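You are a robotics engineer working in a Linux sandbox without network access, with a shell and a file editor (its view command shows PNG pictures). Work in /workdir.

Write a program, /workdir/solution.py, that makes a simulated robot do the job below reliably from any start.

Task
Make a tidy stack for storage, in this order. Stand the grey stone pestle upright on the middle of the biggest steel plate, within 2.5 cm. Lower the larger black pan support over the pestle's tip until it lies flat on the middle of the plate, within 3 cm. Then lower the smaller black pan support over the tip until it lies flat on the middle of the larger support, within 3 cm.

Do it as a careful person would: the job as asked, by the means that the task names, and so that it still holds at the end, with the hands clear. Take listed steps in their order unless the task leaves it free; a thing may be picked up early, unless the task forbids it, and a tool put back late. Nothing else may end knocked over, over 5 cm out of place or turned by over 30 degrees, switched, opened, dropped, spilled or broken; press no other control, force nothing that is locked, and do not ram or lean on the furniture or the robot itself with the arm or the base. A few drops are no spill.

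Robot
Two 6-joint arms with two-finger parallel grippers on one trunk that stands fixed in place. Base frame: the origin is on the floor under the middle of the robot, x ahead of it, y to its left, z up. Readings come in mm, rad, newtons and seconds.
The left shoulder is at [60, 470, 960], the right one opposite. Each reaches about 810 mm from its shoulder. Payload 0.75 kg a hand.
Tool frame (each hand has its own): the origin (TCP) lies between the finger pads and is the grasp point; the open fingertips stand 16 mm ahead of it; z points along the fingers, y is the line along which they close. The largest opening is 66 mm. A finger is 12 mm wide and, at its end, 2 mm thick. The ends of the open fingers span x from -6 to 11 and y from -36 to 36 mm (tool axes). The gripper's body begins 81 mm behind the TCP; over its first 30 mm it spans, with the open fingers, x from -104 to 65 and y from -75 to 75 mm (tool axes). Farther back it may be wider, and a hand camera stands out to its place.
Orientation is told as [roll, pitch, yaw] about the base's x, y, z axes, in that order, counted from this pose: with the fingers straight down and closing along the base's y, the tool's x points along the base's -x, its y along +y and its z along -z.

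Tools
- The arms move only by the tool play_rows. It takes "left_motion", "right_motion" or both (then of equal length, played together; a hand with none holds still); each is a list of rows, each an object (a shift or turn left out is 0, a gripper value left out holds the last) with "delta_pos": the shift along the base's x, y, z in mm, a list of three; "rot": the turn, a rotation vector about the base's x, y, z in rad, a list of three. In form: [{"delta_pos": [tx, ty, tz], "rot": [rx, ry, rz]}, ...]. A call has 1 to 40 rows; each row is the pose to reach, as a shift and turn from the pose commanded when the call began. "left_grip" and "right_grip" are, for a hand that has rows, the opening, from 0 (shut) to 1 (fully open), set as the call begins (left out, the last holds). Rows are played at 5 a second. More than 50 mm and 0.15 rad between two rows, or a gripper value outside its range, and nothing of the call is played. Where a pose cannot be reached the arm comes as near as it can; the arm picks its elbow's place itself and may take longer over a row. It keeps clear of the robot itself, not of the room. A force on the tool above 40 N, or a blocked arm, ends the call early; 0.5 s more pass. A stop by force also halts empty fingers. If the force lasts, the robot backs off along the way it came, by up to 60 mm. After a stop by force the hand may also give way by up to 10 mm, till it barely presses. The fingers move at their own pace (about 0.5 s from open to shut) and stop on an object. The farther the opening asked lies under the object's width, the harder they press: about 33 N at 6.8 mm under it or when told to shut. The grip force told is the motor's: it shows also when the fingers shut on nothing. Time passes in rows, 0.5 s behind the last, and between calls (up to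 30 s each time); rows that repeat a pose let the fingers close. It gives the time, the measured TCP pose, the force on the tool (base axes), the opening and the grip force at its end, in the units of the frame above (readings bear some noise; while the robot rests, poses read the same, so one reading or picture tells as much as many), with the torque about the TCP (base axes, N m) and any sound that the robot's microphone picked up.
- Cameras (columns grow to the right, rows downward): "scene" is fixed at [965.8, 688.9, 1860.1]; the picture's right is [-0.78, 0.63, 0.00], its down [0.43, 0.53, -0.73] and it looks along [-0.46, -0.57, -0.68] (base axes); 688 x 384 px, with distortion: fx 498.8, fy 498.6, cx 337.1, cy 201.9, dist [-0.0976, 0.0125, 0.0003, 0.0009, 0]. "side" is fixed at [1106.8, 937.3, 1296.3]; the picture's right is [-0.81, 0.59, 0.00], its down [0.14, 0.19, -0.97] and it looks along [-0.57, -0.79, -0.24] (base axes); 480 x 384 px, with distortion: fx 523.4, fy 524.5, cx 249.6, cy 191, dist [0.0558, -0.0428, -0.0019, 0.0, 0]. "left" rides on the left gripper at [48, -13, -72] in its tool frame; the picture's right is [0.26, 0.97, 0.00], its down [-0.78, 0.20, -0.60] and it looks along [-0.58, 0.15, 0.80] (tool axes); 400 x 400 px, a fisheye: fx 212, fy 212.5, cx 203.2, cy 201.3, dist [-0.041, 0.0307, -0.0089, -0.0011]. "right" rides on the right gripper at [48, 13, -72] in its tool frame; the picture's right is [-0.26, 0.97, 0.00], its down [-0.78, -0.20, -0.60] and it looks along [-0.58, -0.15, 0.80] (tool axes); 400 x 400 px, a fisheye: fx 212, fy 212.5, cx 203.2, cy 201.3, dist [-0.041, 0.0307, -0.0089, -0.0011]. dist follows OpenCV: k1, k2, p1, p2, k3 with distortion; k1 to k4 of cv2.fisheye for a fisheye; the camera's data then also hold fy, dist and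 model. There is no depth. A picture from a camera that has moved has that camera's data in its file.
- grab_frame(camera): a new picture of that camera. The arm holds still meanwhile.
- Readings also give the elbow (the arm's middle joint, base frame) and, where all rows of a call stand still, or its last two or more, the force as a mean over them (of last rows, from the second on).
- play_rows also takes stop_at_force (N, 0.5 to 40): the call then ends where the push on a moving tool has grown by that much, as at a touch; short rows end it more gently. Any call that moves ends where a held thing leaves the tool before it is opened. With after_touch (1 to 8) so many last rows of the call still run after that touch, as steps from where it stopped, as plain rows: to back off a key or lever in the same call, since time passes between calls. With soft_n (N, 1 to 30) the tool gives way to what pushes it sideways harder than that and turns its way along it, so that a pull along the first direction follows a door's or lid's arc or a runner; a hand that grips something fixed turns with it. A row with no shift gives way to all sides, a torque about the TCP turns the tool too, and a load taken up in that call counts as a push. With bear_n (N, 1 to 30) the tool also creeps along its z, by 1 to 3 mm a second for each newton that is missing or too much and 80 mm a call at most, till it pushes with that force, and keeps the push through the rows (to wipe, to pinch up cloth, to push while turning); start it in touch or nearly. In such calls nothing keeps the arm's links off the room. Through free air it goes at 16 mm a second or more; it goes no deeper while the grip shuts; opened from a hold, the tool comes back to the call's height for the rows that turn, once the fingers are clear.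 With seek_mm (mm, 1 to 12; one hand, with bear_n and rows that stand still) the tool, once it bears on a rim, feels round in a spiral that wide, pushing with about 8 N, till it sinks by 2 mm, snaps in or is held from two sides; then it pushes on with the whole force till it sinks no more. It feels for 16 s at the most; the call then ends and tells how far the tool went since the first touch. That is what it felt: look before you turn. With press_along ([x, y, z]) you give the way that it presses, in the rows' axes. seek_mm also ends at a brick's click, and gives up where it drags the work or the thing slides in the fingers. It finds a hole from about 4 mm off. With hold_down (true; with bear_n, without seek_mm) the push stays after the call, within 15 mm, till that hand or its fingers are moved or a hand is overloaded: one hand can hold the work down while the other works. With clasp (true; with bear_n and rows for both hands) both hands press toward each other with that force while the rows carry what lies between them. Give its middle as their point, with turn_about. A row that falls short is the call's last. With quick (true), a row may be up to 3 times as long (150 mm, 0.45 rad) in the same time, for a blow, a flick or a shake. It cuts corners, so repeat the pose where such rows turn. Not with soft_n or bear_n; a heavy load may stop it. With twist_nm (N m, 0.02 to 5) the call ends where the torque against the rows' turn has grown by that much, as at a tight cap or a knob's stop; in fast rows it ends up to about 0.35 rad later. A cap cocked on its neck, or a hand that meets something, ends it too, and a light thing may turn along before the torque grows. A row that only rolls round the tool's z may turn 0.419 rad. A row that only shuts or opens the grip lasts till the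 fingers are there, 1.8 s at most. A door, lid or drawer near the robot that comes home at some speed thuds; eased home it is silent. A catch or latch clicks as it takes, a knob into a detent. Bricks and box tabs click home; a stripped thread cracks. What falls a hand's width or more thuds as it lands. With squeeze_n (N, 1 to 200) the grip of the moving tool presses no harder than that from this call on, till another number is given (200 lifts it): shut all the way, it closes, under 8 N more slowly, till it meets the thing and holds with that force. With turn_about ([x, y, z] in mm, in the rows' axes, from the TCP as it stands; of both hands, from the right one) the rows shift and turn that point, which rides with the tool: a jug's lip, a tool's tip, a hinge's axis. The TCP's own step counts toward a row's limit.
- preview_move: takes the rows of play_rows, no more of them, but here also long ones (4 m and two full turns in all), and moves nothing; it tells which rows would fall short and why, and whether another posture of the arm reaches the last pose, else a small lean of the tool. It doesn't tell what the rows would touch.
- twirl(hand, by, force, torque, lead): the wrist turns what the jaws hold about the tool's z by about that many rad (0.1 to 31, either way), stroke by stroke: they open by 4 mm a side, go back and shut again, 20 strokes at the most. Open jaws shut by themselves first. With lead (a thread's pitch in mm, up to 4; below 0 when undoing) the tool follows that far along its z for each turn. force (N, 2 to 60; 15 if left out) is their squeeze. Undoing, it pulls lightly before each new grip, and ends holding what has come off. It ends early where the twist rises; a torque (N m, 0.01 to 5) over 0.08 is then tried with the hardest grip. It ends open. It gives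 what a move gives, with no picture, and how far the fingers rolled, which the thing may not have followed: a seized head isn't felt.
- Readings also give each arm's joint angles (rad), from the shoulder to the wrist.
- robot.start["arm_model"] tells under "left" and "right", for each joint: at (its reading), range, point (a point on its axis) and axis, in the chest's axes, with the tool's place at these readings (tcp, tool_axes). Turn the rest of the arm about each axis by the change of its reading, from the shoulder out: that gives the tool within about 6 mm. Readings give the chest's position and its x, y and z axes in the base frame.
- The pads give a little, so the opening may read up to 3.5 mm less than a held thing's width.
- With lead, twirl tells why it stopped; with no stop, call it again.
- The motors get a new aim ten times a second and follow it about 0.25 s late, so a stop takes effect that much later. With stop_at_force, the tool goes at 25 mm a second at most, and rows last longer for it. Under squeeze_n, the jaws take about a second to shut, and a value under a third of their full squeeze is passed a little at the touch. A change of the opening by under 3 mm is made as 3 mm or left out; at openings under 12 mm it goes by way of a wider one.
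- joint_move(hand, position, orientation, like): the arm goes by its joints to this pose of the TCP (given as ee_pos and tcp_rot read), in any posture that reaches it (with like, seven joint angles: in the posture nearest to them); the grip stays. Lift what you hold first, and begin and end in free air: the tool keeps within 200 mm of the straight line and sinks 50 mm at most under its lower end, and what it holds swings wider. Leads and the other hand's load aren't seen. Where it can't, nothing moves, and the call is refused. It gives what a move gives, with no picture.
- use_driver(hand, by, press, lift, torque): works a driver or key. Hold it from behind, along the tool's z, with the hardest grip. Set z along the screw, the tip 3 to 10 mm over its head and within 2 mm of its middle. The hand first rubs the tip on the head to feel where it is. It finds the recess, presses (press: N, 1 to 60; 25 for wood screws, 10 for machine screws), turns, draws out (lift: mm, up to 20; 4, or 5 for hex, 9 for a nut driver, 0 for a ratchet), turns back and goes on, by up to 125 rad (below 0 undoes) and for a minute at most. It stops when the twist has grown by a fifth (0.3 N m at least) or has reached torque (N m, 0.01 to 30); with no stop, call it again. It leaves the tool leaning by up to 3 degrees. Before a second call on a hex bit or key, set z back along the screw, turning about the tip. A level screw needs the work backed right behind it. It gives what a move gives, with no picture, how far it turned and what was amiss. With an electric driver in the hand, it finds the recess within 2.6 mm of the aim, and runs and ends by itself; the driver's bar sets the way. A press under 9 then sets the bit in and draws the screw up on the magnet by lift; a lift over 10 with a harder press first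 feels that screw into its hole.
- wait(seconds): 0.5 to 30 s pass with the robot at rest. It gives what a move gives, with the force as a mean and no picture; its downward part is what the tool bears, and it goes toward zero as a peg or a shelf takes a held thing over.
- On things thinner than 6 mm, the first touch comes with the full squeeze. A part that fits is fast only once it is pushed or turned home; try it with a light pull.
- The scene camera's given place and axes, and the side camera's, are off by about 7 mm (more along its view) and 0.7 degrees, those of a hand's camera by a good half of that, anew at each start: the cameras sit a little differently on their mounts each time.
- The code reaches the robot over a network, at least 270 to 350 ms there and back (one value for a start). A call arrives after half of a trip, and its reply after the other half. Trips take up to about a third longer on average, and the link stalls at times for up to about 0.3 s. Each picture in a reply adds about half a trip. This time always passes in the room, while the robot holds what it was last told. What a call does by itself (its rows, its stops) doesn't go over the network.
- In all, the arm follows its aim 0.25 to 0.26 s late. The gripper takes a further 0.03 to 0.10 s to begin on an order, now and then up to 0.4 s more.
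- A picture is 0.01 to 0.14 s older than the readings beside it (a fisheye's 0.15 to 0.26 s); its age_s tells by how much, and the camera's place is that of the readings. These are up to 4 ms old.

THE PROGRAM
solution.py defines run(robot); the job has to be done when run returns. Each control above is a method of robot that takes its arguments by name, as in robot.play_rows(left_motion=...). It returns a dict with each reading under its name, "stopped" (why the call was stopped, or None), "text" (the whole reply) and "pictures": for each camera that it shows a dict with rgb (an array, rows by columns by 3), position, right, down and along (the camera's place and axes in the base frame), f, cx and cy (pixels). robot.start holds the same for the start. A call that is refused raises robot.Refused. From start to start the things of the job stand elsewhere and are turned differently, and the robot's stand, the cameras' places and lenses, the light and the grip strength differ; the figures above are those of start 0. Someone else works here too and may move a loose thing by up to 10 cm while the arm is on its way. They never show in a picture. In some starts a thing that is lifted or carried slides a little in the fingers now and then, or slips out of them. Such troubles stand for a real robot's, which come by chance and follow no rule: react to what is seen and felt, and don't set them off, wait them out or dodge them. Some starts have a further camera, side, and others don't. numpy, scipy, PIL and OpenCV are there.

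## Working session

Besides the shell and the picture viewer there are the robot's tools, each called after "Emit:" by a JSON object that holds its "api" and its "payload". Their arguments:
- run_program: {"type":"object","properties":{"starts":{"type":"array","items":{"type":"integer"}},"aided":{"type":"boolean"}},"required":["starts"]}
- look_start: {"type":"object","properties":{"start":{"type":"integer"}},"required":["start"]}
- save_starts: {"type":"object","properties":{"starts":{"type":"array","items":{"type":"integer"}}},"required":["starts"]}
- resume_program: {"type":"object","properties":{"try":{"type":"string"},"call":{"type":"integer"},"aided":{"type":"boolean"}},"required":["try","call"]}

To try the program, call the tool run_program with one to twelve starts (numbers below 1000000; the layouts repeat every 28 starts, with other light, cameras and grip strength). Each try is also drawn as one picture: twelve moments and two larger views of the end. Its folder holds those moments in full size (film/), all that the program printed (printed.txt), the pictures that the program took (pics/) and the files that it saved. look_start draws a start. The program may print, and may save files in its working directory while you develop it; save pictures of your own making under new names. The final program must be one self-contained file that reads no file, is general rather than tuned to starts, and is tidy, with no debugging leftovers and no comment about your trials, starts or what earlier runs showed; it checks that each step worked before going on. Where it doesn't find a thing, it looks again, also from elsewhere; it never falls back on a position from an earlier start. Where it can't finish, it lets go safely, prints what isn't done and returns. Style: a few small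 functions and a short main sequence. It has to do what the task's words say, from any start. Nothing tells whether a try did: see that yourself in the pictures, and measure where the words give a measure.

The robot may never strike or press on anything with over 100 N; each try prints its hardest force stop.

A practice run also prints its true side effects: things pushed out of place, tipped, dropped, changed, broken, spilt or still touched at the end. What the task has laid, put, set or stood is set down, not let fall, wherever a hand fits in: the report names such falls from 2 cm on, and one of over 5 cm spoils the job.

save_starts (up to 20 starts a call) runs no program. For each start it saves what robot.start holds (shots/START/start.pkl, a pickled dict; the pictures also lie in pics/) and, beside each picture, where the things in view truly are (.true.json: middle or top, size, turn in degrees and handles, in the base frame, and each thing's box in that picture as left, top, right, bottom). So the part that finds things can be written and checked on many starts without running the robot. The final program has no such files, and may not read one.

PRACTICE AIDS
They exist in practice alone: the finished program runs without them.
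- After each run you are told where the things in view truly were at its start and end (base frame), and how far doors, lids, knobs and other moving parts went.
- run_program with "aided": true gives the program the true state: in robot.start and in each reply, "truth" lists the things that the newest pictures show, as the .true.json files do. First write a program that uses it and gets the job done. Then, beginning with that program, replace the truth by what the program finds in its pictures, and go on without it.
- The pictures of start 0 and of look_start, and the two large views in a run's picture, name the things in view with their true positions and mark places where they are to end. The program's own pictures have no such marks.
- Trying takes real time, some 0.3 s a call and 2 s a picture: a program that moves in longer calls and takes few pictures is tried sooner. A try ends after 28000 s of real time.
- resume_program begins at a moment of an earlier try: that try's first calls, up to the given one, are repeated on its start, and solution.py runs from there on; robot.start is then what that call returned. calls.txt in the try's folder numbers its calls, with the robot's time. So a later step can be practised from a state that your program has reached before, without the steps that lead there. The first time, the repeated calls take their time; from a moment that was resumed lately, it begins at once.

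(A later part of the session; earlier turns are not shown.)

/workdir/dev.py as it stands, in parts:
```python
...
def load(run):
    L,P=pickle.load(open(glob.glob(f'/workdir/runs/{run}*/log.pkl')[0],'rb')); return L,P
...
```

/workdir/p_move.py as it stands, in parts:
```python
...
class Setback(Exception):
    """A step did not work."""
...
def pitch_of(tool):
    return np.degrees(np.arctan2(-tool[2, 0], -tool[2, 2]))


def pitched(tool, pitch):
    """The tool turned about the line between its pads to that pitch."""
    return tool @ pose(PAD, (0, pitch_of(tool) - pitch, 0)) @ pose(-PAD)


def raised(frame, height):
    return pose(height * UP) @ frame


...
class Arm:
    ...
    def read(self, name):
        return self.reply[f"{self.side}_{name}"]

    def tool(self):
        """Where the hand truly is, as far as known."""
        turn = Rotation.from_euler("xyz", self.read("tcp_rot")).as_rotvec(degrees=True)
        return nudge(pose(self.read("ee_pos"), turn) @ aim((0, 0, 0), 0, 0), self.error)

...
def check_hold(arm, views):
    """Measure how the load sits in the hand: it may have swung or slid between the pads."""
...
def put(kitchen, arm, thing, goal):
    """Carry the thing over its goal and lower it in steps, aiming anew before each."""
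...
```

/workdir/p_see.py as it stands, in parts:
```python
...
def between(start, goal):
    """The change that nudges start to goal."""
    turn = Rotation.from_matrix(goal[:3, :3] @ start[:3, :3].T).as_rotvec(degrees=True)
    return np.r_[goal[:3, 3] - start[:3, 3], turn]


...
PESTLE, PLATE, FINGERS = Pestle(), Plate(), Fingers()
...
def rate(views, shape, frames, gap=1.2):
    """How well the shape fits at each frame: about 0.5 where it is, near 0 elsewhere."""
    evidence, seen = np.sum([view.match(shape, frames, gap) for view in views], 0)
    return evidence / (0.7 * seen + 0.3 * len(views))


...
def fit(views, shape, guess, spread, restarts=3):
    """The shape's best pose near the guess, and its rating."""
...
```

```bash
cd /workdir && cat p_move.py
```

```text
# ---------------------------------------------------------------- the arms

class Setback(Exception):
    """A step did not work."""


class Lost(Exception):
    """A thing is nowhere to be seen."""


def aim(point, heading, pitch):
    """A tool pose with the fingers pitched from straight down toward the heading."""
    return pose(point, heading * UP) @ pose(turn=(0, 180 - pitch, 0))


def slant(frame):
    """The angle between the frame's z and the vertical."""
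    return np.degrees(np.arccos(min(1, abs(frame[2, 2]))))


def pitch_of(tool):
    return np.degrees(np.arctan2(-tool[2, 0], -tool[2, 2]))


def pitched(tool, pitch):
    """The tool turned about the line between its pads to that pitch."""
    return tool @ pose(PAD, (0, pitch_of(tool) - pitch, 0)) @ pose(-PAD)


def raised(frame, height):
    return pose(height * UP) @ frame


def lifted(tool, height):
    """The tool at that height over the counter."""
    return raised(tool, COUNTER + height - tool[2, 3])


def backed(tool, distance):
    return tool @ pose(-distance * UP)


def apart(a, b):
    return norm(a[:2, 3] - b[:2, 3])


class Arm:
    def __init__(self, robot, side):
        self.robot, self.side, self.reply = robot, side, robot.start
        self.sign = 1 if side == "left" else -1
        self.shoulder = np.array([60, 470 * self.sign, 960])
        self.error, self.load, self.hold = np.zeros(6), None, None
        view = View(robot.start["pictures"][side])
        self.mount = inv(fit([view], FINGERS, self.tool(), (4, 4, 4, 0, 0, 0), 4)[0]) @ view.pose

    def read(self, name):
        return self.reply[f"{self.side}_{name}"]

    def tool(self):
        """Where the hand truly is, as far as known."""
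        turn = Rotation.from_euler("xyz", self.read("tcp_rot")).as_rotvec(degrees=True)
        return nudge(pose(self.read("ee_pos"), turn) @ aim((0, 0, 0), 0, 0), self.error)

    def holds(self):
        return self.read("grasp_force") > 5 and self.read("width") > 3

    def play(self, changes, **options):
        rows = [{"delta_pos": c[:3].tolist(), "rot": np.radians(c[3:]).tolist()} for c in changes]
        self.reply = self.robot.play_rows(**{f"{self.side}_motion": rows}, **options)
        if self.reply["stopped"]:
            raise Setback(self.reply["stopped"])

    def move(self, goal, step=35, within=10, passes=5):
        """Go in a straight line, then make up for what the soft joints fell short."""
        for done in range(passes + 1):
            change = between(self.tool(), goal)
            miss = max(norm(change[:3]), 2 * norm(change[3:]))
            if miss < within + (12 if done == passes else max(0, 2 * done - 5)):
                return
            if done < passes:
                count = int(min(38, 1.6 * max(norm(change[:3]) / step, norm(change[3:]) / 6)) + 1)
                self.play(np.outer(np.sin(np.r_[1:count + 1, count] * np.pi / 2 / count) ** 2, change))
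        raise Setback(f"the {self.side} hand did not get where it should")

    def grip(self, opening, squeeze=200):
        self.play(np.zeros((3 if squeeze == 200 else 7, 6)), squeeze_n=squeeze, **{f"{self.side}_grip": opening})

    def park(self, heading):
        self.move(aim((320, 270 * self.sign, COUNTER + 260), -heading * self.sign, 10), within=25)

    def picture(self):
        view = View(self.robot.grab_frame(camera=self.side)["pictures"][self.side])
        view.pose = self.tool() @ self.mount
        finger = FINGERS.corners - [0, 33 - self.read("width") / 2, 0]
        for sign in (1, -1):
            view.hide(carry(inv(self.mount), finger * [1, sign, 1]))
        return view

    def trust(self, view):
        self.error += between(self.tool(), view.pose @ inv(self.mount))

    def strain(self, tool):
        """How awkward a pose is: 0 if easy, 1 or more near the ends of reach or with a straight or folded wrist."""
        wrist = backed(tool, 200)[:3, 3] - self.shoulder
        reach = norm(wrist)
        slope = np.degrees(np.arcsin(wrist[2] / reach) - np.arccos(min(reach / 606, 1)))
        down, side, along = tool[:3, 2] @ aim(wrist, bearing(wrist), 90 + slope)[:3, :3]
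        bend = np.hypot(max(down, 0), side) + 0.35 * min(down, 0)
        return max(0, (reach - 525) / 25, (225 - reach) / 20, (0.42 - bend) / 0.17, (-0.25 - along) / 0.15) ** 2


# ---------------------------------------------------------------- where things are

class Kitchen:
    def __init__(self, robot):
        self.robot, self.chart, self.scene_pose, self.places = robot, None, None, {}
        self.arms = [Arm(robot, side) for side in ("left", "right")]

    def look(self, arm):
        """A picture from the hand, located on the chart; a poor match is tried again from other tilts."""
        view = arm.picture()
        guess, found = view.pose, []
        for tilt, reach, doubt in ((0, 25, 0), (-5, 40, 30), (5, 40, 30)):
            view.pose = guess
            matches = locate(view, self.chart, (8, 8, 6, 2.5, 2.5, 2.5), reach, tilt)[0]
            found.append((len(matches) - doubt, view.pose))
            if len(matches) > 60:
                break
        view.pose = max(found, key=lambda result: result[0])[1]
        arm.trust(view)
        return view

    def views(self):
        """The scene camera's picture and both hands'; the first ones also make the chart."""
        scene = View(self.robot.grab_frame(camera="scene")["pictures"]["scene"])
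        if self.chart is None:
            views = [arm.picture() for arm in self.arms]
            self.chart, self.scene_pose = make_chart(scene, views), scene.pose
            for arm, view in zip(self.arms, views):
                arm.trust(view)
        scene.pose = self.scene_pose
        return [scene, *map(self.look, self.arms)]

    def track(self, thing, views):
        """Look for the thing where it was, else nearby, else anywhere; tell whether it was found."""
        found, yaw = [], 5 * isinstance(thing, Support)
        if thing in self.places:
            last = self.places[thing]
            found.append(fit(views, thing, last, (4, 4, 1, 0, 0, yaw)))
            if found[0][1] < SURE:
                found.append(search(views, thing, last[:2, 3], 130))
        if len(views) > 1 and all(rating < SURE for _, rating in found):
            found.append(search(views, thing))
        place, rating = found[np.argmax([rating - 0.04 * k for k, (_, rating) in enumerate(found)])]
        if rating > SEEN[thing]:
            self.places[thing] = place
        return rating > SEEN[thing]

    def unfinished(self):
        """Look at everything; return the things that are not yet stacked, in their order."""
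        missing = (PLATE, *ORDER)
        for heading in (55, 20, 85, 40, 70):
            for arm in self.arms:
                arm.park(heading)
            views = self.views()
            missing = [thing for thing in missing if not self.track(thing, views)]
            if not missing:
                return [thing for thing in ORDER if not self.stacked(thing, views)]
        raise Lost(f"the {missing[0].name} is not in sight")

    def stacked(self, thing, views):
        base = self.places[LARGE if thing is SMALL else PLATE]
        place = fit(views, thing, self.places[thing], (2, 2, 3, 3, 3, 2))[0]
        sunk = abs(place[2, 3] - COUNTER - RESTS[thing])
        return apart(place, base) < (20 if thing is PESTLE else 25) and slant(place) < 6 and sunk < 10


# ---------------------------------------------------------------- the job

ORDER = (PESTLE, LARGE, SMALL)
SURE, SEEN = 0.3, {PLATE: 0.2, PESTLE: 0.2, LARGE: 0.15, SMALL: 0.15}
PAD = np.array([0.0, 0.0, 5.0])
GUIDES = {PESTLE: PLATE, LARGE: PESTLE, SMALL: PESTLE}
RESTS = {PESTLE: 4, LARGE: 6, SMALL: 37.5}
WIDTHS = {PESTLE: (21, 36), LARGE: (8, 12), SMALL: (8, 12)}
BULK = {PLATE: (135, 24), PESTLE: (35, 156), LARGE: (95, 37), SMALL: (80, 37)}
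HAND = np.array([(65, 0, -81), (25, 75, -95), (25, -75, -95), (40, 0, -200)])


def grips(thing):
    """Tool poses in the thing's frame: on the pestle's neck, or on a prong from outside."""
    if thing is PESTLE:
        return [aim(102 * UP, heading, 60) @ pose(-PAD) for heading in range(0, 360, 15)]
    return [aim(31 * UP - (thing.hole + 15) * level(heading), heading, 62) @ pose(-PAD)
            for heading in range(0, 360, 90)]


def crowding(kitchen, thing, tool):
    """How near the hand comes to the other things, or to the clutter at the back of the counter."""
    corners, cost = carry(tool, HAND), (bearing(tool[:3, 2]) / 70) ** 2
    for other, (radius, height) in BULK.items():
        if other is not thing:
            offset = corners - kitchen.places[other][:3, 3]
            gap = np.maximum(norm(offset[:, :2], axis=1) - radius, offset[:, 2] - height).min()
            cost += max(0, 1.5 - gap / 15) ** 2
    return cost


def descent(thing, place, grip):
    """Tool poses from high over a place down to it. A support droops, so the hand leans back with it."""
    tool, rest = place @ grip, place[2, 3] - COUNTER
    if thing is PESTLE:
        return [raised(tool, rise) for rise in (45, 15, -3)]
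    steps = ((72, 185 + thing.radius), (72, 210), (72, 150), (72, 100 + rest / 2), (62, 31 + rest))
    return [lifted(pitched(tool, pitch), height) for pitch, height in steps]


def aloft(thing, place, grip):
    """The tool pose for carrying the thing off. A support goes high, so it is kept well inside the counter's edge."""
    tool = descent(thing, place, grip)[0]
    if thing is PESTLE:
        return tool
    tool = lifted(pitched(tool, 50), 250)
    return pose((max(0, 330 - backed(tool, 115)[0, 3]), 0, 0)) @ tool


def route(thing, goal, grip):
    """The descent to the goal, after a stop short of it, where the hand's camera can look down on the counter."""
    way = descent(thing, goal, grip)
    short = pose(-120 * level(bearing(way[0][:3, 2]))) @ way[0]
    return [short, *way] if thing is PESTLE else [lifted(pitched(short, 50), 250), short, *way]


def plan(kitchen, thing, variety):
    """The arm, its grip and the thing's goal that are easiest together; with variety, one of the easier choices."""
    places, options = kitchen.places, []
    for arm, grip, heading in itertools.product(kitchen.arms, grips(thing), range(-50, 51, 5)):
        start = places[thing] @ grip
        if start[0, 2] < -0.4:
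            continue
        goal = pose((*places[GUIDES[thing]][:2, 3], COUNTER + RESTS[thing]), (heading - bearing(grip[:3, 2])) * UP)
        first, down = aloft(thing, places[thing], grip), route(thing, goal, grip)
        across = nudge(first, np.outer(np.linspace(0, 1, 12), between(first, down[0])))
        twist = (bearing(goal[:3, 0]) - bearing(places[LARGE][:3, 0])) % 90 - 45
        cost = (arm.strain(start) + max(map(arm.strain, across)) + max(map(arm.strain, down)) + (heading / 70) ** 2
                + crowding(kitchen, thing, start) + (thing is SMALL) * (twist / 22) ** 4)
        options.append((cost + variety * RANDOM.random(), arm, grip, goal))
    return min(options, key=lambda option: option[0])[1:]


def pick(kitchen, arm, thing, grip):
    """Close in on the thing, looking again at each step, grip it and lift it."""
    tool = kitchen.places[thing] @ grip
    steps = ((110, 75, 16), (55, 0, 0)) if thing is PESTLE else ((110, 120, 18), (25, 45, 0))
    for back, rise, dip in (*steps, (0, 0, 0), (0, 0, 0)):
        stop = raised(backed(tool, back), rise) @ pose(turn=(0, dip, 0))
        arm.move(stop, 15 + (back + rise) / 8, 2 + (back + rise) / 15)
        if not kitchen.track(thing, [kitchen.look(arm)]):
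            raise Setback(f"the {thing.name} is no longer under the hand")
        last, tool = tool, min((kitchen.places[thing] @ g for g in grips(thing)), key=lambda t: norm(between(t, tool)))
        if apart(last, tool) > 20:
            raise Setback(f"the {thing.name} has been moved")
        if back == 0 and norm(between(tool, arm.tool())[:3]) < 3:
            break
    arm.grip(0, 200 if thing is PESTLE else 18)
    if not WIDTHS[thing][0] < arm.read("width") < WIDTHS[thing][1]:
        raise Setback(f"the fingers missed the {thing.name}")
    arm.load, arm.hold = thing, inv(kitchen.places[thing]) @ arm.tool()
    if thing is PESTLE:
        arm.move(raised(arm.tool(), 75), 15)
    else:
        arm.move(raised(arm.tool(), 115), 18, 30)
        arm.grip(0)
        arm.move(aloft(thing, kitchen.places[thing], arm.hold), 22, 15)


def check_hold(arm, views):
    """Measure how the load sits in the hand: it may have swung or slid between the pads."""
    found = []
    for slide in (0, -14, 14, 28) if arm.load is PESTLE else (0,):
        holds = [raised(pitched(arm.hold, pitch), slide) for pitch in (pitch_of(arm.hold), *range(40, 124, 2))]
        guesses = arm.tool() @ inv(holds)
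        found.append(fit(views, arm.load, guesses[np.argmax(rate(views, arm.load, guesses, 2.5))], (3, 3, 4, 3, 3, 3)))
    held, rating = max(found, key=lambda result: result[1])
    if rating < 0.12 or not arm.holds():
        raise Setback(f"the {arm.load.name} is not seen in the hand")
    arm.hold = inv(held) @ arm.tool()
    if pitch_of(arm.hold) > 105:
        raise Setback(f"the {arm.load.name} hangs too steeply")


def put(kitchen, arm, thing, goal):
    """Carry the thing over its goal and lower it in steps, aiming anew before each."""
    guide, last = GUIDES[thing], len(route(thing, goal, arm.hold)) - 1
    for step in range(last + 1):
        views = kitchen.views()
        check_hold(arm, views)
        if not kitchen.track(guide, views) or apart(goal, kitchen.places[guide]) > 20:
            raise Setback(f"the {guide.name} is not where it was")
        goal[:2, 3] = kitchen.places[guide][:2, 3]
        tool = route(thing, goal, arm.hold)[step]
        pace, within = (20, 8) if apart(tool, arm.tool()) > 50 else (12, 3)
        arm.move(tool, pace, within, 2 if step == last else 5)
    kitchen.places[thing], arm.load = goal, None


def let_go(kitchen, arm):
    """Put back what the hand still carries, open it and draw it clear."""
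    if arm.load and arm.holds():
        high = aloft(arm.load, kitchen.places[arm.load], arm.hold)
        *_, low, down = descent(arm.load, kitchen.places[arm.load], arm.hold)
        for tool in (lifted(arm.tool(), high[2, 3] - COUNTER + 15), high, low):
            arm.move(tool, 15, 15)
        arm.move(down, 12, 4, 2)
    elif arm.load:
        arm.move(raised(arm.tool(), 40), within=15)
    arm.load = None
    if arm.read("width") < 60:
        arm.grip(1)
    if arm.tool()[2, 3] < COUNTER + 200:
        arm.move(raised(backed(arm.tool(), 40), 50), 15, 30)
        arm.move(lifted(arm.tool(), 240), within=30)


def run(robot):
    kitchen, todo, setbacks = Kitchen(robot), ORDER, 0
    for rounds_left in range(14, -1, -1):
        try:
            for arm in kitchen.arms:
                let_go(kitchen, arm)
            todo = kitchen.unfinished()
            if not (todo and rounds_left):
                break
            arm, grip, goal = plan(kitchen, todo[0], variety=0.2 * setbacks)
            pick(kitchen, arm, todo[0], grip)
            put(kitchen, arm, todo[0], goal)
            setbacks = 0
        except (Setback, robot.Refused) as setback:
            print("Setback:", setback)
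            setbacks += 1
        except Lost as lost:
            print("Giving up:", lost)
            break
    print("Not done: " + ", ".join(thing.name for thing in todo) if todo else "The stack is complete.")
```

```bash
cd /workdir && cat p_dev.py mk.sh ch5.py
```

```text
# ======== development logging (not part of the final program) ========
import pickle as _pickle, time as _time, traceback as _tb
np.set_printoptions(suppress=True, linewidth=220, precision=1)
_LOG = []
import builtins as _b
_OUT = []
def print(*a):
    line = ' '.join(map(str, a)); _OUT.append(line)
    if not line.startswith((' ', '[')): _b.print(f'[{_N[0]}]', line[:110])
_NAMES = {'stone pestle': PESTLE, 'steel dinner plate': PLATE, 'middle pan support': LARGE, 'near pan support': SMALL}
_TRUTH = {}
_N = [0]
def _truth(reply):
    for t in reply.get('truth', None) or []:
        if t['name'] in _NAMES: _TRUTH[_NAMES[t['name']].name] = (t, _N[0])
class _Proxy:
    def __init__(s, r):
        s._r = r; s.start = r.start; s.Refused = r.Refused; _truth(r.start)
    def __getattr__(s, name):
        def call(**kw):
            rep = getattr(s._r, name)(**kw); _N[0] += 1; _truth(rep)
            _LOG.append(('call', _N[0], name, kw, {k: v for k, v in rep.items() if k != 'pictures'}))
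            if name == 'play_rows':
                for h in ('left', 'right'):
                    if h + '_motion' in kw:
                        last = kw[h + '_motion'][-1]
                        print(f"[{_N[0]}] t={rep['time_s']} {h} n={len(kw[h+'_motion'])} d={np.array(last['delta_pos'])} r={np.degrees(last['rot'])} -> {rep[h+'_ee_pos']} F={rep[h+'_contact_force']} w={rep[h+'_width']} gf={rep[h+'_grasp_force']} q={np.degrees(rep[h+'_joint angles'])[[0,4,5,6]].round()}",
                              {k: v for k, v in kw.items() if 'motion' not in k} or '', rep['stopped'] or '', 'OUT-OF-REACH' * ('out of reach' in rep['text']),
                              [l for l in rep['text'].split('\n') if 'sound' in l or 'heard' in l] or '')
            return rep
        return call
_View_init = View.__init__
def _vi(s, picture):
    _View_init(s, picture); s.n = _N[0] + 1e-3 * (len(_LOG) == 0)
View.__init__ = _vi
def _pack(v): return dict(n=v.n, lens=v.lens, pose=v.pose.copy(), clear=v.clear > 0)
_PACKS = {}
def _note(kind, views, shape, guess, res):
    f, r = res[:2]; name = getattr(shape, 'name', 'fingers'); s = ''
    if name in _TRUTH:
        t, n = _TRUTH[name]; hh = t['size'][2] / 2 if t['tilt'] < 3 else {'pestle': 76, 'plate': 12}.get(name, 18.5)
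        s = f" | true{t['centre']} tilt {t['tilt']} yaw {t['yaw']} err {carry(f, hh * UP[None])[0] - t['centre']}" + (' (old)' if n != _N[0] else '')
    print(f"      {kind} {name} r={r:.2f} at {f[:3,3]} tilt {np.degrees(f[:2,2])} yaw {bearing(f[:3,0]):.0f}", '' if guess is None else f"moved {between(guess, f)}", s)
    for v in views: _PACKS[id(v), v.n] = _pack(v)
    _LOG.append((kind, _N[0], name, [(id(v), v.n) for v in views], None if guess is None else guess.copy(), f.copy(), r, _TRUTH.get(name)))
_fit, _search, _locate, _depth = fit, search, locate, [0]
def fit(views, shape, guess, *a, **k):
    res = _fit(views, shape, guess, *a, **k)
    if not _depth[0]: _note('fit', views, shape, guess, res)
    return res
def search(views, shape, *a, **k):
    _depth[0] += 1; res = _search(views, shape, *a, **k); _depth[0] -= 1
    _note('search', views, shape, None, res)
    return res
def locate(view, chart, *a, **k):
    p = view.pose.copy(); res = _locate(view, chart, *a, **k)
    if len(res[0]) or not a[2:] or a[2] == 0: print(f"   [{_N[0]}] locate n={len(res[0])} {between(p, view.pose)} cam z={view.pose[2,3]-COUNTER:.0f}")
    _PACKS[id(view), view.n] = _pack(view); _LOG.append(('locate', _N[0], (id(view), view.n), p, len(res[0]), dict(_TRUTH))); _PACKS['chart'] = chart
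    return res
_look = Kitchen.look
def _lk(s, arm):
    v = _look(s, arm); _PACKS[id(v), v.n] = _pack(v); return v
Kitchen.look = _lk
_run = run
def run(robot):
    try:
        _run(_Proxy(robot))
    except Exception:
        _tb.print_exc()
    finally:
        print(' cpu', _time.process_time())
        open('log.txt', 'w').write('\n'.join(_OUT) + '\n')
        _pickle.dump((_LOG, _PACKS), open('log.pkl', 'wb'))
#!/bin/sh
cd /workdir
cat p_see.py p_move.py > clean.py
if [ "$1" = clean ]; then cp clean.py solution.py; else cat clean.py p_dev.py > solution.py; fi
python3 -c "import solution"
from ch import *
import types
def mounts(f):
    L,P=pickle.load(open(f,'rb'))
    fg=[e for e in L if e[0]=='fit' and e[2]=='fingers']
    return [None]+[inv(e[5])@P[e[3][0]]['pose'] for e in fg]
last=None; M={}
for f,e,P,own,n,off in cases(sys.argv[1:]):
    if e[2]!='pestle': continue
    if f not in M: M[f]=mounts(f)
    vs=[unpack(P[k],View) for k in e[3]]; tool=vs[own].pose@inv(M[f][own])
    if f!=last:
        arm=types.SimpleNamespace(load=PESTLE,hold=grips(PESTLE)[0],holds=lambda:True); last=f; print('\n',f[5:-8],end=' ')
    arm.tool=lambda:tool
    check_hold(arm,vs); held=tool@inv(arm.hold)
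    print(f"| {rate(vs,PESTLE,held[None])[0]:.2f} z{arm.hold[2,3]:.0f} {err(e,held,off)} t{slant(held):.0f}/{e[7][0]['tilt']}",end='')
```

```bash
cd /workdir && cp p_move.py bak/p_move_v3.py && cp p_see.py bak/p_see_v3.py && python3 - <<'E'
s=open('p_move.py').read()
old=s[s.index("def check_hold"):s.index("def put(")]
new='''def check_hold(arm, views):
    """Measure how the load sits in the hand: it may have swung, and the pestle may have slid toward its knob."""
    found = []
    for slide in (0, *(np.array([105, 120, 135]) - arm.hold[2, 3])) if arm.load is PESTLE else (0,):
        holds = [raised(pitched(arm.hold, pitch), slide) for pitch in (pitch_of(arm.hold), *range(40, 124, 2))]
        guesses = arm.tool() @ inv(holds)
        held, rating = fit(views, arm.load, guesses[np.argmax(rate(views, arm.load, guesses, 2.5))], (3, 3, 4, 3, 3, 3))
        found.append((rating - 0.002 * norm(between(arm.hold, inv(held) @ arm.tool())), rating, held))
    _, rating, held = max(found, key=lambda result: result[0])
    if rating < 0.12 or not arm.holds():
        raise Setback(f"the {arm.load.name} is not seen in the hand")
    arm.hold = inv(held) @ arm.tool()
    if pitch_of(arm.hold) > 105:
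        raise Setback(f"the {arm.load.name} hangs too steeply")


'''
s=s.replace(old,new)
open('p_move.py','w').write(s)
E
./mk.sh && cat ch.py && time python3 ch5.py 016_start19 017 016_start5 016_start13 2>&1 | cut -c1-330
```

```text
import glob,pickle,sys
from dev import *; from clean import *
np.set_printoptions(precision=0,suppress=True,linewidth=200)
SH={s.name:s for s in(PESTLE,PLATE,LARGE,SMALL)}
def cases(pats):
  for pat in pats:
    for f in sorted(glob.glob(f'runs/{pat}*/log.pkl')):
        L,P=pickle.load(open(f,'rb')); off=None; side=None; ns={}
        for i,e in enumerate(L):
            if e[0]=='locate': ns[e[2]]=max(e[4],ns.get(e[2],0))
            if e[0]=='search' and e[2]=='plate' and off is None: off=np.r_[e[5][:2,3]-e[7][0]['centre'][:2],0]
            if e[0]=='call' and e[2]=='play_rows': side='left' if 'left_motion' in e[3] else 'right'; w=e[4][side+'_width']
            if e[0]=='fit' and e[2] in SH and len(e[3])==3 and L[i-1][0]=='locate' and w<40 and e[7] and e[7][1]>=e[1]-3 and e[2]!='plate':
                own=1 if side=='left' else 2
                yield f,e,P,own,ns[e[3][own]],off
def err(e,frame,off):
    t=e[7][0]; hh={'pestle':76}.get(e[2],18.5)
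    return carry(frame,hh*UP[None])[0]-t['centre']-off
if __name__=='__main__':
    last=None
    for f,e,P,own,n,off in cases(sys.argv[1:]):
        if (f,e[2])!=last: print('\n',f[5:-8],e[2][:5],end=' '); last=f,e[2]
        print(f"| n{n} r{e[6]:.2f} {err(e,e[5],off)}",end='')

 016_start19 | 0.40 z107 [ 6. -1. -4.] t1/1| 0.29 z99 [ -1.  -1. -15.] t7/6| 0.34 z94 [-1. -0. -7.] t1/1| 0.37 z94 [ 0.  1. -6.] t2/2
 017_start10 | 0.42 z104 [ 3. -2. -4.] t0/1| 0.47 z103 [ 2. -3. -1.] t0/0| 0.45 z106 [-2. -2. -5.] t1/1| 0.41 z104 [ 1. -2. -1.] t1/1
 017_start22 | 0.39 z103 [ 4.  0. -2.] t2/1| 0.47 z105 [ 2.  2. -1.] t4/3| 0.44 z107 [-0.  0. -2.] t1/1| 0.43 z106 [ 3. -0. -2.] t0/0
 017_start7 | 0.38 z102 [ 7. -2. -3.] t2/2| 0.42 z101 [ 3. -1. -3.] t4/3| 0.43 z106 [ 1.  0. -6.] t7/6| 0.44 z104 [ 3.  1. -2.] t7/8
 017_start8 | 0.46 z105 [ 2. -0. -5.] t2/1| 0.38 z106 [ 2. -2. -6.] t1/1| 0.38 z105 [ 2.  1. -3.] t2/3| 0.41 z110 [ 1. -1. -7.] t2/0
 016_start5 | 0.41 z106 [ 3.  0. -4.] t0/0| 0.44 z104 [-0. -0. -1.] t2/2| 0.43 z104 [ 1. -1. -1.] t0/0| 0.40 z104 [ 0.  0. -1.] t0/0
real	0m43.200s
user	0m42.775s
sys	0m0.442s
```

Emit:
{"api": "run_program", "payload": {"starts": [11,12,14,15,16,21,23,25,26,27,10,19], "aided": true}}

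```text
start 11: the program ran to its end; ended at 334 s after 158 calls; force stops 0; side effects: none; picture: runs/018_start11/film.png
truly, at the start (base frame, mm): stone pestle middle [371.0, 52.0, 936.0], turned -102.0 degrees; steel dinner plate middle [570.0, 10.0, 872.0], turned 90.0 degrees; middle pan support middle [403.0, -309.0, 878.0], turned 159.0 degrees; near pan support middle [441.0, 327.0, 878.0], turned -30.0 degrees; mustard seed tumbler middle [600.0, -390.0, 895.0], turned -90.0 degrees; fifth top prep drawer middle [440.0, -305.0, 717.0], slid to 0.0 (shut 0.0, open 290.0); spice box lid middle [700.0, -230.0, 932.0], turned -90.0 degrees; fourth top prep drawer middle [440.0, 165.0, 717.0], slid to 0.0 (shut 0.0, open 290.0); round spice box middle [700.0, -230.0, 888.0], turned -90.0 degrees; sweet lime half middle [635.0, 205.0, 878.0], turned -90.0 degrees
truly, at the end (base frame, mm): stone pestle middle [566.0, 9.0, 940.0], turned -127.0 degrees; steel dinner plate middle [570.0, 10.0, 872.0], turned 90.0 degrees; middle pan support middle [564.0, 10.0, 882.0], turned -111.0 degrees; near pan support middle [567.0, 13.0, 914.0], turned -64.0 degrees; mustard seed tumbler middle [600.0, -390.0, 895.0], turned -90.0 degrees; sweet lime half middle [635.0, 205.0, 878.0], turned -90.0 degrees; sweet lime half middle [645.0, 270.0, 878.0], turned -90.0 degrees; fruit plate middle [660.0, 235.0, 869.0], turned -90.0 degrees; fifth top prep drawer middle [440.0, -305.0, 717.0], slid to 0.0 (shut 0.0, open 290.0); spice box lid middle [700.0, -230.0, 932.0], turned -90.0 degrees; stone mortar middle [650.0, 490.0, 903.0], turned -90.0 degrees
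truly, parts that move: fifth top prep drawer slides from 0 (shut) to 290 (open) mm: 0 at the start, 0 to 0 on the way, 0 at the end; fourth top prep drawer slides from 0 (shut) to 290 (open) mm: 0 at the start, 0 to 0 on the way, 0 at the end; coconut scraper crank turns from 0 (shut) to 360 (open) degrees: 0 at the start, 0 to 0 on the way, 0 at the end; third top prep drawer slides from 0 (shut) to 290 (open) mm: 0 at the start, 0 to 0 on the way, 0 at the end; fourth middle prep drawer slides from 0 (shut) to 290 (open) mm: 0 at the start, 0 to 0 on the way, 0 at the end
[158] The stack is complete.

start 12: the program ran to its end; ended at 332 s after 145 calls; force stops 0; side effects: none; picture: runs/018_start12/film.png
truly, at the start (base frame, mm): stone pestle middle [388.0, 225.0, 936.0], turned -84.0 degrees; steel dinner plate middle [570.0, 60.0, 872.0], turned 90.0 degrees; middle pan support middle [396.0, -302.0, 878.0], turned 91.0 degrees; near pan support middle [433.0, 353.0, 878.0], turned -95.0 degrees; fourth top prep drawer middle [440.0, 215.0, 717.0], slid to 0.0 (shut 0.0, open 290.0); sweet lime half middle [635.0, 255.0, 878.0], turned -90.0 degrees; sweet lime half middle [645.0, 320.0, 878.0], turned -90.0 degrees; fruit plate middle [660.0, 285.0, 869.0], turned -90.0 degrees; fifth top prep drawer middle [440.0, -255.0, 717.0], slid to 0.0 (shut 0.0, open 290.0); mustard seed tumbler middle [600.0, -340.0, 895.0], turned -90.0 degrees; sweet lime half middle [700.0, 280.0, 878.0], turned -90.0 degrees
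truly, at the end (base frame, mm): stone pestle middle [571.0, 61.0, 940.0], turned -94.0 degrees; steel dinner plate middle [570.0, 60.0, 872.0], turned 90.0 degrees; middle pan support middle [571.0, 59.0, 882.0], turned 170.0 degrees; near pan support middle [570.0, 66.0, 914.0], turned -139.0 degrees; mustard seed tumbler middle [600.0, -340.0, 895.0], turned -90.0 degrees; sweet lime half middle [635.0, 255.0, 878.0], turned -90.0 degrees; sweet lime half middle [645.0, 320.0, 878.0], turned -90.0 degrees; fruit plate middle [660.0, 285.0, 869.0], turned -90.0 degrees; spice box lid middle [700.0, -180.0, 932.0], turned -90.0 degrees
truly, parts that move: fourth top prep drawer slides from 0 (shut) to 290 (open) mm: 0 at the start, 0 to 0 on the way, 0 at the end; fifth top prep drawer slides from 0 (shut) to 290 (open) mm: 0 at the start, 0 to 0 on the way, 0 at the end; coconut scraper crank turns from 0 (shut) to 360 (open) degrees: 0 at the start, 0 to 0 on the way, 0 at the end; fifth middle prep drawer slides from 0 (shut) to 290 (open) mm: 0 at the start, 0 to 0 on the way, 0 at the end
[145] The stack is complete.

start 14: the program ran to its end; ended at 430 s after 184 calls; force stops 0; side effects: none; picture: runs/018_start14/film.png
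truly, at the start (base frame, mm): stone pestle middle [345.0, 104.0, 936.0], turned -30.0 degrees; steel dinner plate middle [570.0, 10.0, 872.0], turned 90.0 degrees; middle pan support middle [407.0, -393.0, 878.0], turned 6.0 degrees; near pan support middle [392.0, 369.0, 878.0], turned -81.0 degrees; mustard seed tumbler middle [600.0, -390.0, 895.0], turned -90.0 degrees; spice box lid middle [700.0, -230.0, 932.0], turned -90.0 degrees; fifth top prep drawer middle [440.0, -305.0, 717.0], slid to 0.0 (shut 0.0, open 290.0); round spice box middle [700.0, -230.0, 888.0], turned -90.0 degrees; fourth top prep drawer middle [440.0, 165.0, 717.0], slid to 0.0 (shut 0.0, open 290.0); sweet lime half middle [635.0, 205.0, 878.0], turned -90.0 degrees
truly, at the end (base frame, mm): stone pestle middle [567.0, 8.0, 940.0], turned -53.0 degrees; steel dinner plate middle [570.0, 10.0, 872.0], turned 90.0 degrees; middle pan support middle [569.0, 6.0, 882.0], turned 70.0 degrees; near pan support middle [566.0, 11.0, 914.0], turned -154.0 degrees; mustard seed tumbler middle [600.0, -390.0, 895.0], turned -90.0 degrees; sweet lime half middle [635.0, 205.0, 878.0], turned -90.0 degrees; sweet lime half middle [645.0, 270.0, 878.0], turned -90.0 degrees; spice box lid middle [700.0, -230.0, 932.0], turned -90.0 degrees; fruit plate middle [660.0, 235.0, 869.0], turned -90.0 degrees
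truly, parts that move: fifth top prep drawer slides from 0 (shut) to 290 (open) mm: 0 at the start, 0 to 0 on the way, 0 at the end; fourth top prep drawer slides from 0 (shut) to 290 (open) mm: 0 at the start, 0 to 0 on the way, 0 at the end; coconut scraper crank turns from 0 (shut) to 360 (open) degrees: 0 at the start, 0 to 0 on the way, 0 at the end; third top prep drawer slides from 0 (shut) to 290 (open) mm: 0 at the start, 0 to 0 on the way, 0 at the end
[108] Setback: stopped in row 6 (left hand): the held thing left the tool; the commanded pose is now the measured on
[124] Setback: stopped in row 7 (left hand): the held thing left the tool; the commanded pose is now the measured on
[184] The stack is complete.

start 15: the program ran to its end; ended at 412 s after 183 calls; force stops 0; side effects: none; picture: runs/018_start15/film.png
truly, at the start (base frame, mm): stone pestle middle [387.0, 133.0, 936.0], turned -41.0 degrees; steel dinner plate middle [570.0, 10.0, 872.0], turned 90.0 degrees; middle pan support middle [424.0, -374.0, 878.0], turned 89.0 degrees; near pan support middle [435.0, 374.0, 878.0], turned 4.0 degrees; fourth top prep drawer middle [440.0, 165.0, 717.0], slid to 0.0 (shut 0.0, open 290.0); mustard seed tumbler middle [600.0, -390.0, 895.0], turned -90.0 degrees; sweet lime half middle [635.0, 205.0, 878.0], turned -90.0 degrees; fifth top prep drawer middle [440.0, -305.0, 717.0], slid to 0.0 (shut 0.0, open 290.0); spice box lid middle [700.0, -230.0, 932.0], turned -90.0 degrees
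truly, at the end (base frame, mm): stone pestle middle [569.0, 11.0, 940.0], turned -66.0 degrees; steel dinner plate middle [570.0, 10.0, 872.0], turned 90.0 degrees; middle pan support middle [575.0, 7.0, 882.0], turned 160.0 degrees; near pan support middle [567.0, 11.0, 914.0], turned -65.0 degrees; mustard seed tumbler middle [600.0, -390.0, 895.0], turned -90.0 degrees; sweet lime half middle [635.0, 205.0, 878.0], turned -90.0 degrees; sweet lime half middle [645.0, 270.0, 878.0], turned -90.0 degrees; spice box lid middle [700.0, -230.0, 932.0], turned -90.0 degrees; fruit plate middle [660.0, 235.0, 869.0], turned -90.0 degrees
truly, parts that move: fourth top prep drawer slides from 0 (shut) to 290 (open) mm: 0 at the start, 0 to 0 on the way, 0 at the end; fifth top prep drawer slides from 0 (shut) to 290 (open) mm: 0 at the start, 0 to 0 on the way, 0 at the end; coconut scraper crank turns from 0 (shut) to 360 (open) degrees: 0 at the start, 0 to 0 on the way, 0 at the end
[64] Setback: stopped in row 6 (right hand): the held thing left the tool; the commanded pose is now the measured o
[183] The stack is complete.

start 16: the program ran to its end; ended at 320 s after 147 calls; force stops 0; side effects: none; picture: runs/018_start16/film.png
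truly, at the start (base frame, mm): stone pestle middle [382.0, 122.0, 936.0], turned -140.0 degrees; steel dinner plate middle [570.0, 10.0, 872.0], turned 90.0 degrees; middle pan support middle [450.0, -283.0, 878.0], turned -9.0 degrees; near pan support middle [449.0, 413.0, 878.0], turned 112.0 degrees; fourth top prep drawer middle [440.0, 165.0, 717.0], slid to 0.0 (shut 0.0, open 290.0); sweet lime half middle [635.0, 205.0, 878.0], turned -90.0 degrees
truly, at the end (base frame, mm): stone pestle middle [568.0, 13.0, 940.0], turned -166.0 degrees; steel dinner plate middle [570.0, 10.0, 872.0], turned 90.0 degrees; middle pan support middle [570.0, 11.0, 882.0], turned 70.0 degrees; near pan support middle [567.0, 9.0, 914.0], turned 25.0 degrees; mustard seed tumbler middle [600.0, -390.0, 895.0], turned -90.0 degrees; sweet lime half middle [635.0, 205.0, 878.0], turned -90.0 degrees; sweet lime half middle [645.0, 270.0, 878.0], turned -90.0 degrees; fruit plate middle [660.0, 235.0, 869.0], turned -90.0 degrees; spice box lid middle [700.0, -230.0, 932.0], turned -90.0 degrees
truly, parts that move: fourth top prep drawer slides from 0 (shut) to 290 (open) mm: 0 at the start, 0 to 0 on the way, 0 at the end; fifth top prep drawer slides from 0 (shut) to 290 (open) mm: 0 at the start, 0 to 0 on the way, 0 at the end; coconut scraper crank turns from 0 (shut) to 360 (open) degrees: 0 at the start, 0 to 0 on the way, 0 at the end
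[147] The stack is complete.

start 21: the program ran to its end; ended at 337 s after 157 calls; force stops 0; side effects: none; picture: runs/018_start21/film.png
truly, at the start (base frame, mm): stone pestle middle [331.0, 66.0, 936.0], turned -137.0 degrees; steel dinner plate middle [570.0, 10.0, 872.0], turned 90.0 degrees; middle pan support middle [426.0, -299.0, 878.0], turned 50.0 degrees; near pan support middle [394.0, 381.0, 878.0], turned -158.0 degrees; fourth top prep drawer middle [440.0, 165.0, 717.0], slid to 0.0 (shut 0.0, open 290.0); fifth top prep drawer middle [440.0, -305.0, 717.0], slid to 0.0 (shut 0.0, open 290.0); sweet lime half middle [635.0, 205.0, 878.0], turned -90.0 degrees
truly, at the end (base frame, mm): stone pestle middle [568.0, 5.0, 940.0], turned -161.0 degrees; steel dinner plate middle [570.0, 10.0, 872.0], turned 90.0 degrees; middle pan support middle [566.0, 7.0, 882.0], turned 64.0 degrees; near pan support middle [567.0, 8.0, 914.0], turned 115.0 degrees; mustard seed tumbler middle [600.0, -390.0, 895.0], turned -90.0 degrees; sweet lime half middle [635.0, 205.0, 878.0], turned -90.0 degrees; fifth top prep drawer middle [440.0, -305.0, 717.0], slid to 0.0 (shut 0.0, open 290.0); sweet lime half middle [645.0, 270.0, 878.0], turned -90.0 degrees; spice box lid middle [700.0, -230.0, 932.0], turned -90.0 degrees
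truly, parts that move: fourth top prep drawer slides from 0 (shut) to 290 (open) mm: 0 at the start, 0 to 0 on the way, 0 at the end; fifth top prep drawer slides from 0 (shut) to 290 (open) mm: 0 at the start, 0 to 0 on the way, 0 at the end; coconut scraper crank turns from 0 (shut) to 360 (open) degrees: 0 at the start, 0 to 0 on the way, 0 at the end; fifth middle prep drawer slides from 0 (shut) to 290 (open) mm: 0 at the start, 0 to 0 on the way, 0 at the end; fourth middle prep drawer slides from 0 (shut) to 290 (open) mm: 0 at the start, 0 to 0 on the way, 0 at the end
[157] The stack is complete.

start 23: the program ran to its end; ended at 327 s after 152 calls; force stops 0; side effects: none; picture: runs/018_start23/film.png
truly, at the start (base frame, mm): stone pestle middle [344.0, 94.0, 936.0], turned -163.0 degrees; steel dinner plate middle [570.0, 10.0, 872.0], turned 90.0 degrees; middle pan support middle [437.0, -252.0, 878.0], turned -102.0 degrees; near pan support middle [431.0, 317.0, 878.0], turned -95.0 degrees; fourth top prep drawer middle [440.0, 165.0, 717.0], slid to 0.0 (shut 0.0, open 290.0); sweet lime half middle [635.0, 205.0, 878.0], turned -90.0 degrees; fifth top prep drawer middle [440.0, -305.0, 717.0], slid to 0.0 (shut 0.0, open 290.0)
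truly, at the end (base frame, mm): stone pestle middle [566.0, 9.0, 940.0], turned 169.0 degrees; steel dinner plate middle [570.0, 10.0, 872.0], turned 90.0 degrees; middle pan support middle [568.0, 10.0, 882.0], turned -19.0 degrees; near pan support middle [567.0, 14.0, 914.0], turned -154.0 degrees; mustard seed tumbler middle [600.0, -390.0, 895.0], turned -90.0 degrees; sweet lime half middle [635.0, 205.0, 878.0], turned -90.0 degrees; sweet lime half middle [645.0, 270.0, 878.0], turned -90.0 degrees; fifth top prep drawer middle [440.0, -305.0, 717.0], slid to 0.0 (shut 0.0, open 290.0); fruit plate middle [660.0, 235.0, 869.0], turned -90.0 degrees; spice box lid middle [700.0, -230.0, 932.0], turned -90.0 degrees
truly, parts that move: fourth top prep drawer slides from 0 (shut) to 290 (open) mm: 0 at the start, 0 to 0 on the way, 0 at the end; fifth top prep drawer slides from 0 (shut) to 290 (open) mm: 0 at the start, 0 to 0 on the way, 0 at the end; coconut scraper crank turns from 0 (shut) to 360 (open) degrees: 0 at the start, 0 to 0 on the way, 0 at the end; third top prep drawer slides from 0 (shut) to 290 (open) mm: 0 at the start, 0 to 0 on the way, 0 at the end; fourth middle prep drawer slides from 0 (shut) to 290 (open) mm: 0 at the start, 0 to 0 on the way, 0 at the end
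[152] The stack is complete.

start 25: the program ran to its end; ended at 374 s after 163 calls; force stops 0; side effects: none; picture: runs/018_start25/film.png
truly, at the start (base frame, mm): stone pestle middle [441.0, 285.0, 936.0], turned 45.0 degrees; steel dinner plate middle [570.0, 60.0, 872.0], turned 90.0 degrees; middle pan support middle [441.0, -234.0, 878.0], turned 18.0 degrees; near pan support middle [433.0, 470.0, 878.0], turned 92.0 degrees; fourth top prep drawer middle [440.0, 215.0, 717.0], slid to 0.0 (shut 0.0, open 290.0); sweet lime half middle [635.0, 255.0, 878.0], turned -90.0 degrees; sweet lime half middle [645.0, 320.0, 878.0], turned -90.0 degrees; fruit plate middle [660.0, 285.0, 869.0], turned -90.0 degrees; fifth top prep drawer middle [440.0, -255.0, 717.0], slid to 0.0 (shut 0.0, open 290.0)
truly, at the end (base frame, mm): stone pestle middle [572.0, 59.0, 940.0], turned 35.0 degrees; steel dinner plate middle [570.0, 60.0, 872.0], turned 90.0 degrees; middle pan support middle [573.0, 63.0, 882.0], turned 79.0 degrees; near pan support middle [574.0, 61.0, 914.0], turned 129.0 degrees; mustard seed tumbler middle [600.0, -340.0, 895.0], turned -90.0 degrees; sweet lime half middle [635.0, 255.0, 878.0], turned -90.0 degrees; sweet lime half middle [645.0, 320.0, 878.0], turned -90.0 degrees; fifth top prep drawer middle [440.0, -255.0, 717.0], slid to 0.0 (shut 0.0, open 290.0); fruit plate middle [660.0, 285.0, 869.0], turned -90.0 degrees; spice box lid middle [700.0, -180.0, 932.0], turned -90.0 degrees
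truly, parts that move: fourth top prep drawer slides from 0 (shut) to 290 (open) mm: 0 at the start, 0 to 0 on the way, 0 at the end; fifth top prep drawer slides from 0 (shut) to 290 (open) mm: 0 at the start, 0 to 0 on the way, 0 at the end; coconut scraper crank turns from 0 (shut) to 360 (open) degrees: 0 at the start, 0 to 0 on the way, 0 at the end; third top prep drawer slides from 0 (shut) to 290 (open) mm: 0 at the start, 0 to 0 on the way, 0 at the end
[104] Setback: stopped in row 7 (left hand): the held thing left the tool; the commanded pose is now the measured on
[163] The stack is complete.

start 26: the program ran to its end; ended at 467 s after 193 calls; force stops 0; side effects: none; picture: runs/018_start26/film.png
truly, at the start (base frame, mm): stone pestle middle [361.0, -37.0, 936.0], turned -60.0 degrees; steel dinner plate middle [570.0, -40.0, 872.0], turned 90.0 degrees; middle pan support middle [396.0, -364.0, 878.0], turned 116.0 degrees; near pan support middle [405.0, 265.0, 878.0], turned 1.0 degrees; mustard seed tumbler middle [600.0, -440.0, 895.0], turned -90.0 degrees; fifth top prep drawer middle [440.0, -355.0, 717.0], slid to 0.0 (shut 0.0, open 290.0); spice box lid middle [700.0, -280.0, 932.0], turned -90.0 degrees; fourth top prep drawer middle [440.0, 115.0, 717.0], slid to 0.0 (shut 0.0, open 290.0); round spice box middle [700.0, -280.0, 888.0], turned -90.0 degrees; sweet lime half middle [635.0, 155.0, 878.0], turned -90.0 degrees; sweet lime half middle [645.0, 220.0, 878.0], turned -90.0 degrees
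truly, at the end (base frame, mm): stone pestle middle [569.0, -42.0, 940.0], turned -40.0 degrees; steel dinner plate middle [570.0, -40.0, 872.0], turned 90.0 degrees; middle pan support middle [570.0, -44.0, 882.0], turned 145.0 degrees; near pan support middle [571.0, -39.0, 914.0], turned -74.0 degrees; mustard seed tumbler middle [600.0, -440.0, 895.0], turned -90.0 degrees; sweet lime half middle [645.0, 220.0, 878.0], turned -90.0 degrees; sweet lime half middle [635.0, 155.0, 878.0], turned -90.0 degrees; stone mortar middle [650.0, 440.0, 903.0], turned -90.0 degrees; fruit plate middle [660.0, 185.0, 869.0], turned -90.0 degrees; spice box lid middle [700.0, -280.0, 932.0], turned -90.0 degrees
truly, parts that move: fifth top prep drawer slides from 0 (shut) to 290 (open) mm: 0 at the start, 0 to 0 on the way, 0 at the end; fourth top prep drawer slides from 0 (shut) to 290 (open) mm: 0 at the start, 0 to 0 on the way, 0 at the end; coconut scraper crank turns from 0 (shut) to 360 (open) degrees: 0 at the start, 0 to 0 on the way, 0 at the end; fifth middle prep drawer slides from 0 (shut) to 290 (open) mm: 0 at the start, 0 to 0 on the way, 0 at the end; fourth middle prep drawer slides from 0 (shut) to 290 (open) mm: 0 at the start, 0 to 0 on the way, 0 at the end; third top prep drawer slides from 0 (shut) to 290 (open) mm: 0 at the start, 0 to 0 on the way, 0 at the end
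[101] Setback: stopped in row 8 (left hand): the held thing left the tool; the commanded pose is now the measured on
[117] Setback: stopped in row 11 (left hand): the held thing left the tool; the commanded pose is now the measured o
[132] Setback: stopped in row 11 (left hand): the held thing left the tool; the commanded pose is now the measured o
[193] The stack is complete.

start 27: the program ran to its end; ended at 339 s after 150 calls; force stops 0; side effects: none; picture: runs/018_start27/film.png
truly, at the start (base frame, mm): stone pestle middle [384.0, 185.0, 936.0], turned 1.0 degrees; steel dinner plate middle [570.0, 60.0, 872.0], turned 90.0 degrees; middle pan support middle [392.0, -297.0, 878.0], turned 176.0 degrees; near pan support middle [417.0, 311.0, 878.0], turned -86.0 degrees; fourth top prep drawer middle [440.0, 215.0, 717.0], slid to 0.0 (shut 0.0, open 290.0); fifth top prep drawer middle [440.0, -255.0, 717.0], slid to 0.0 (shut 0.0, open 290.0); sweet lime half middle [635.0, 255.0, 878.0], turned -90.0 degrees
truly, at the end (base frame, mm): stone pestle middle [567.0, 61.0, 940.0], turned -8.0 degrees; steel dinner plate middle [570.0, 60.0, 872.0], turned 90.0 degrees; middle pan support middle [564.0, 64.0, 882.0], turned -101.0 degrees; near pan support middle [568.0, 61.0, 914.0], turned -140.0 degrees; mustard seed tumbler middle [600.0, -340.0, 895.0], turned -90.0 degrees; sweet lime half middle [635.0, 255.0, 878.0], turned -90.0 degrees; sweet lime half middle [645.0, 320.0, 878.0], turned -90.0 degrees; fifth top prep drawer middle [440.0, -255.0, 717.0], slid to 0.0 (shut 0.0, open 290.0); fruit plate middle [660.0, 285.0, 869.0], turned -90.0 degrees
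truly, parts that move: fourth top prep drawer slides from 0 (shut) to 290 (open) mm: 0 at the start, 0 to 0 on the way, 0 at the end; fifth top prep drawer slides from 0 (shut) to 290 (open) mm: 0 at the start, 0 to 0 on the way, 0 at the end; coconut scraper crank turns from 0 (shut) to 360 (open) degrees: 0 at the start, 0 to 0 on the way, 0 at the end; fifth middle prep drawer slides from 0 (shut) to 290 (open) mm: 0 at the start, 0 to 0 on the way, 0 at the end; fourth middle prep drawer slides from 0 (shut) to 290 (open) mm: 0 at the start, 0 to 0 on the way, 0 at the end
[150] The stack is complete.

start 10: the program ran to its end; ended at 328 s after 160 calls; force stops 0; side effects: none; picture: runs/018_start10/film.png
truly, at the start (base frame, mm): stone pestle middle [328.0, 75.0, 936.0], turned -126.0 degrees; steel dinner plate middle [570.0, 60.0, 872.0], turned 90.0 degrees; middle pan support middle [403.0, -276.0, 878.0], turned -62.0 degrees; near pan support middle [396.0, 367.0, 878.0], turned -124.0 degrees; fifth top prep drawer middle [440.0, -255.0, 717.0], slid to 0.0 (shut 0.0, open 290.0); mustard seed tumbler middle [600.0, -340.0, 895.0], turned -90.0 degrees; fourth top prep drawer middle [440.0, 215.0, 717.0], slid to 0.0 (shut 0.0, open 290.0)
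truly, at the end (base frame, mm): stone pestle middle [567.0, 62.0, 940.0], turned -136.0 degrees; steel dinner plate middle [570.0, 60.0, 872.0], turned 90.0 degrees; middle pan support middle [567.0, 61.0, 882.0], turned -15.0 degrees; near pan support middle [568.0, 65.0, 914.0], turned -56.0 degrees; mustard seed tumbler middle [600.0, -340.0, 895.0], turned -90.0 degrees; sweet lime half middle [635.0, 255.0, 878.0], turned -90.0 degrees; sweet lime half middle [645.0, 320.0, 878.0], turned -90.0 degrees; fruit plate middle [660.0, 285.0, 869.0], turned -90.0 degrees; fifth top prep drawer middle [440.0, -255.0, 717.0], slid to 0.0 (shut 0.0, open 290.0); sweet lime half middle [700.0, 280.0, 878.0], turned -90.0 degrees
truly, parts that move: fifth top prep drawer slides from 0 (shut) to 290 (open) mm: 0 at the start, 0 to 0 on the way, 0 at the end; fourth top prep drawer slides from 0 (shut) to 290 (open) mm: 0 at the start, 0 to 0 on the way, 0 at the end; coconut scraper crank turns from 0 (shut) to 360 (open) degrees: 0 at the start, 0 to 0 on the way, 0 at the end; fifth middle prep drawer slides from 0 (shut) to 290 (open) mm: 0 at the start, 0 to 0 on the way, 0 at the end
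[160] The stack is complete.

start 19: the program ran to its end; ended at 399 s after 170 calls; force stops 0; side effects: none; picture: runs/018_start19/film.png
truly, at the start (base frame, mm): stone pestle middle [326.0, 209.0, 936.0], turned -144.0 degrees; steel dinner plate middle [570.0, -40.0, 872.0], turned 90.0 degrees; middle pan support middle [402.0, -344.0, 878.0], turned -64.0 degrees; near pan support middle [450.0, 250.0, 878.0], turned 90.0 degrees; fourth top prep drawer middle [440.0, 115.0, 717.0], slid to 0.0 (shut 0.0, open 290.0); fifth top prep drawer middle [440.0, -355.0, 717.0], slid to 0.0 (shut 0.0, open 290.0); sweet lime half middle [635.0, 155.0, 878.0], turned -90.0 degrees; spice box lid middle [700.0, -280.0, 932.0], turned -90.0 degrees; mustard seed tumbler middle [600.0, -440.0, 895.0], turned -90.0 degrees
truly, at the end (base frame, mm): stone pestle middle [569.0, -38.0, 940.0], turned -180.0 degrees; steel dinner plate middle [570.0, -40.0, 872.0], turned 90.0 degrees; middle pan support middle [569.0, -38.0, 882.0], turned -124.0 degrees; near pan support middle [566.0, -37.0, 914.0], turned 17.0 degrees; mustard seed tumbler middle [600.0, -440.0, 895.0], turned -90.0 degrees; sweet lime half middle [645.0, 220.0, 878.0], turned -90.0 degrees; sweet lime half middle [635.0, 155.0, 878.0], turned -90.0 degrees; stone mortar middle [650.0, 440.0, 903.0], turned -90.0 degrees; fruit plate middle [660.0, 185.0, 869.0], turned -90.0 degrees; spice box lid middle [700.0, -280.0, 932.0], turned -90.0 degrees
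truly, parts that move: fourth top prep drawer slides from 0 (shut) to 290 (open) mm: 0 at the start, 0 to 0 on the way, 0 at the end; fifth top prep drawer slides from 0 (shut) to 290 (open) mm: 0 at the start, 0 to 0 on the way, 0 at the end; coconut scraper crank turns from 0 (shut) to 360 (open) degrees: 0 at the start, 0 to 0 on the way, 0 at the end; fifth middle prep drawer slides from 0 (shut) to 290 (open) mm: 0 at the start, 0 to 0 on the way, 0 at the end; fourth middle prep drawer slides from 0 (shut) to 290 (open) mm: 0 at the start, 0 to 0 on the way, 0 at the end
[51] Setback: stopped in row 7 (right hand): the held thing left the tool; the commanded pose is now the measured o
[65] Setback: stopped in row 10 (right hand): the held thing left the tool; the commanded pose is now the measured 
[170] The stack is complete.
```

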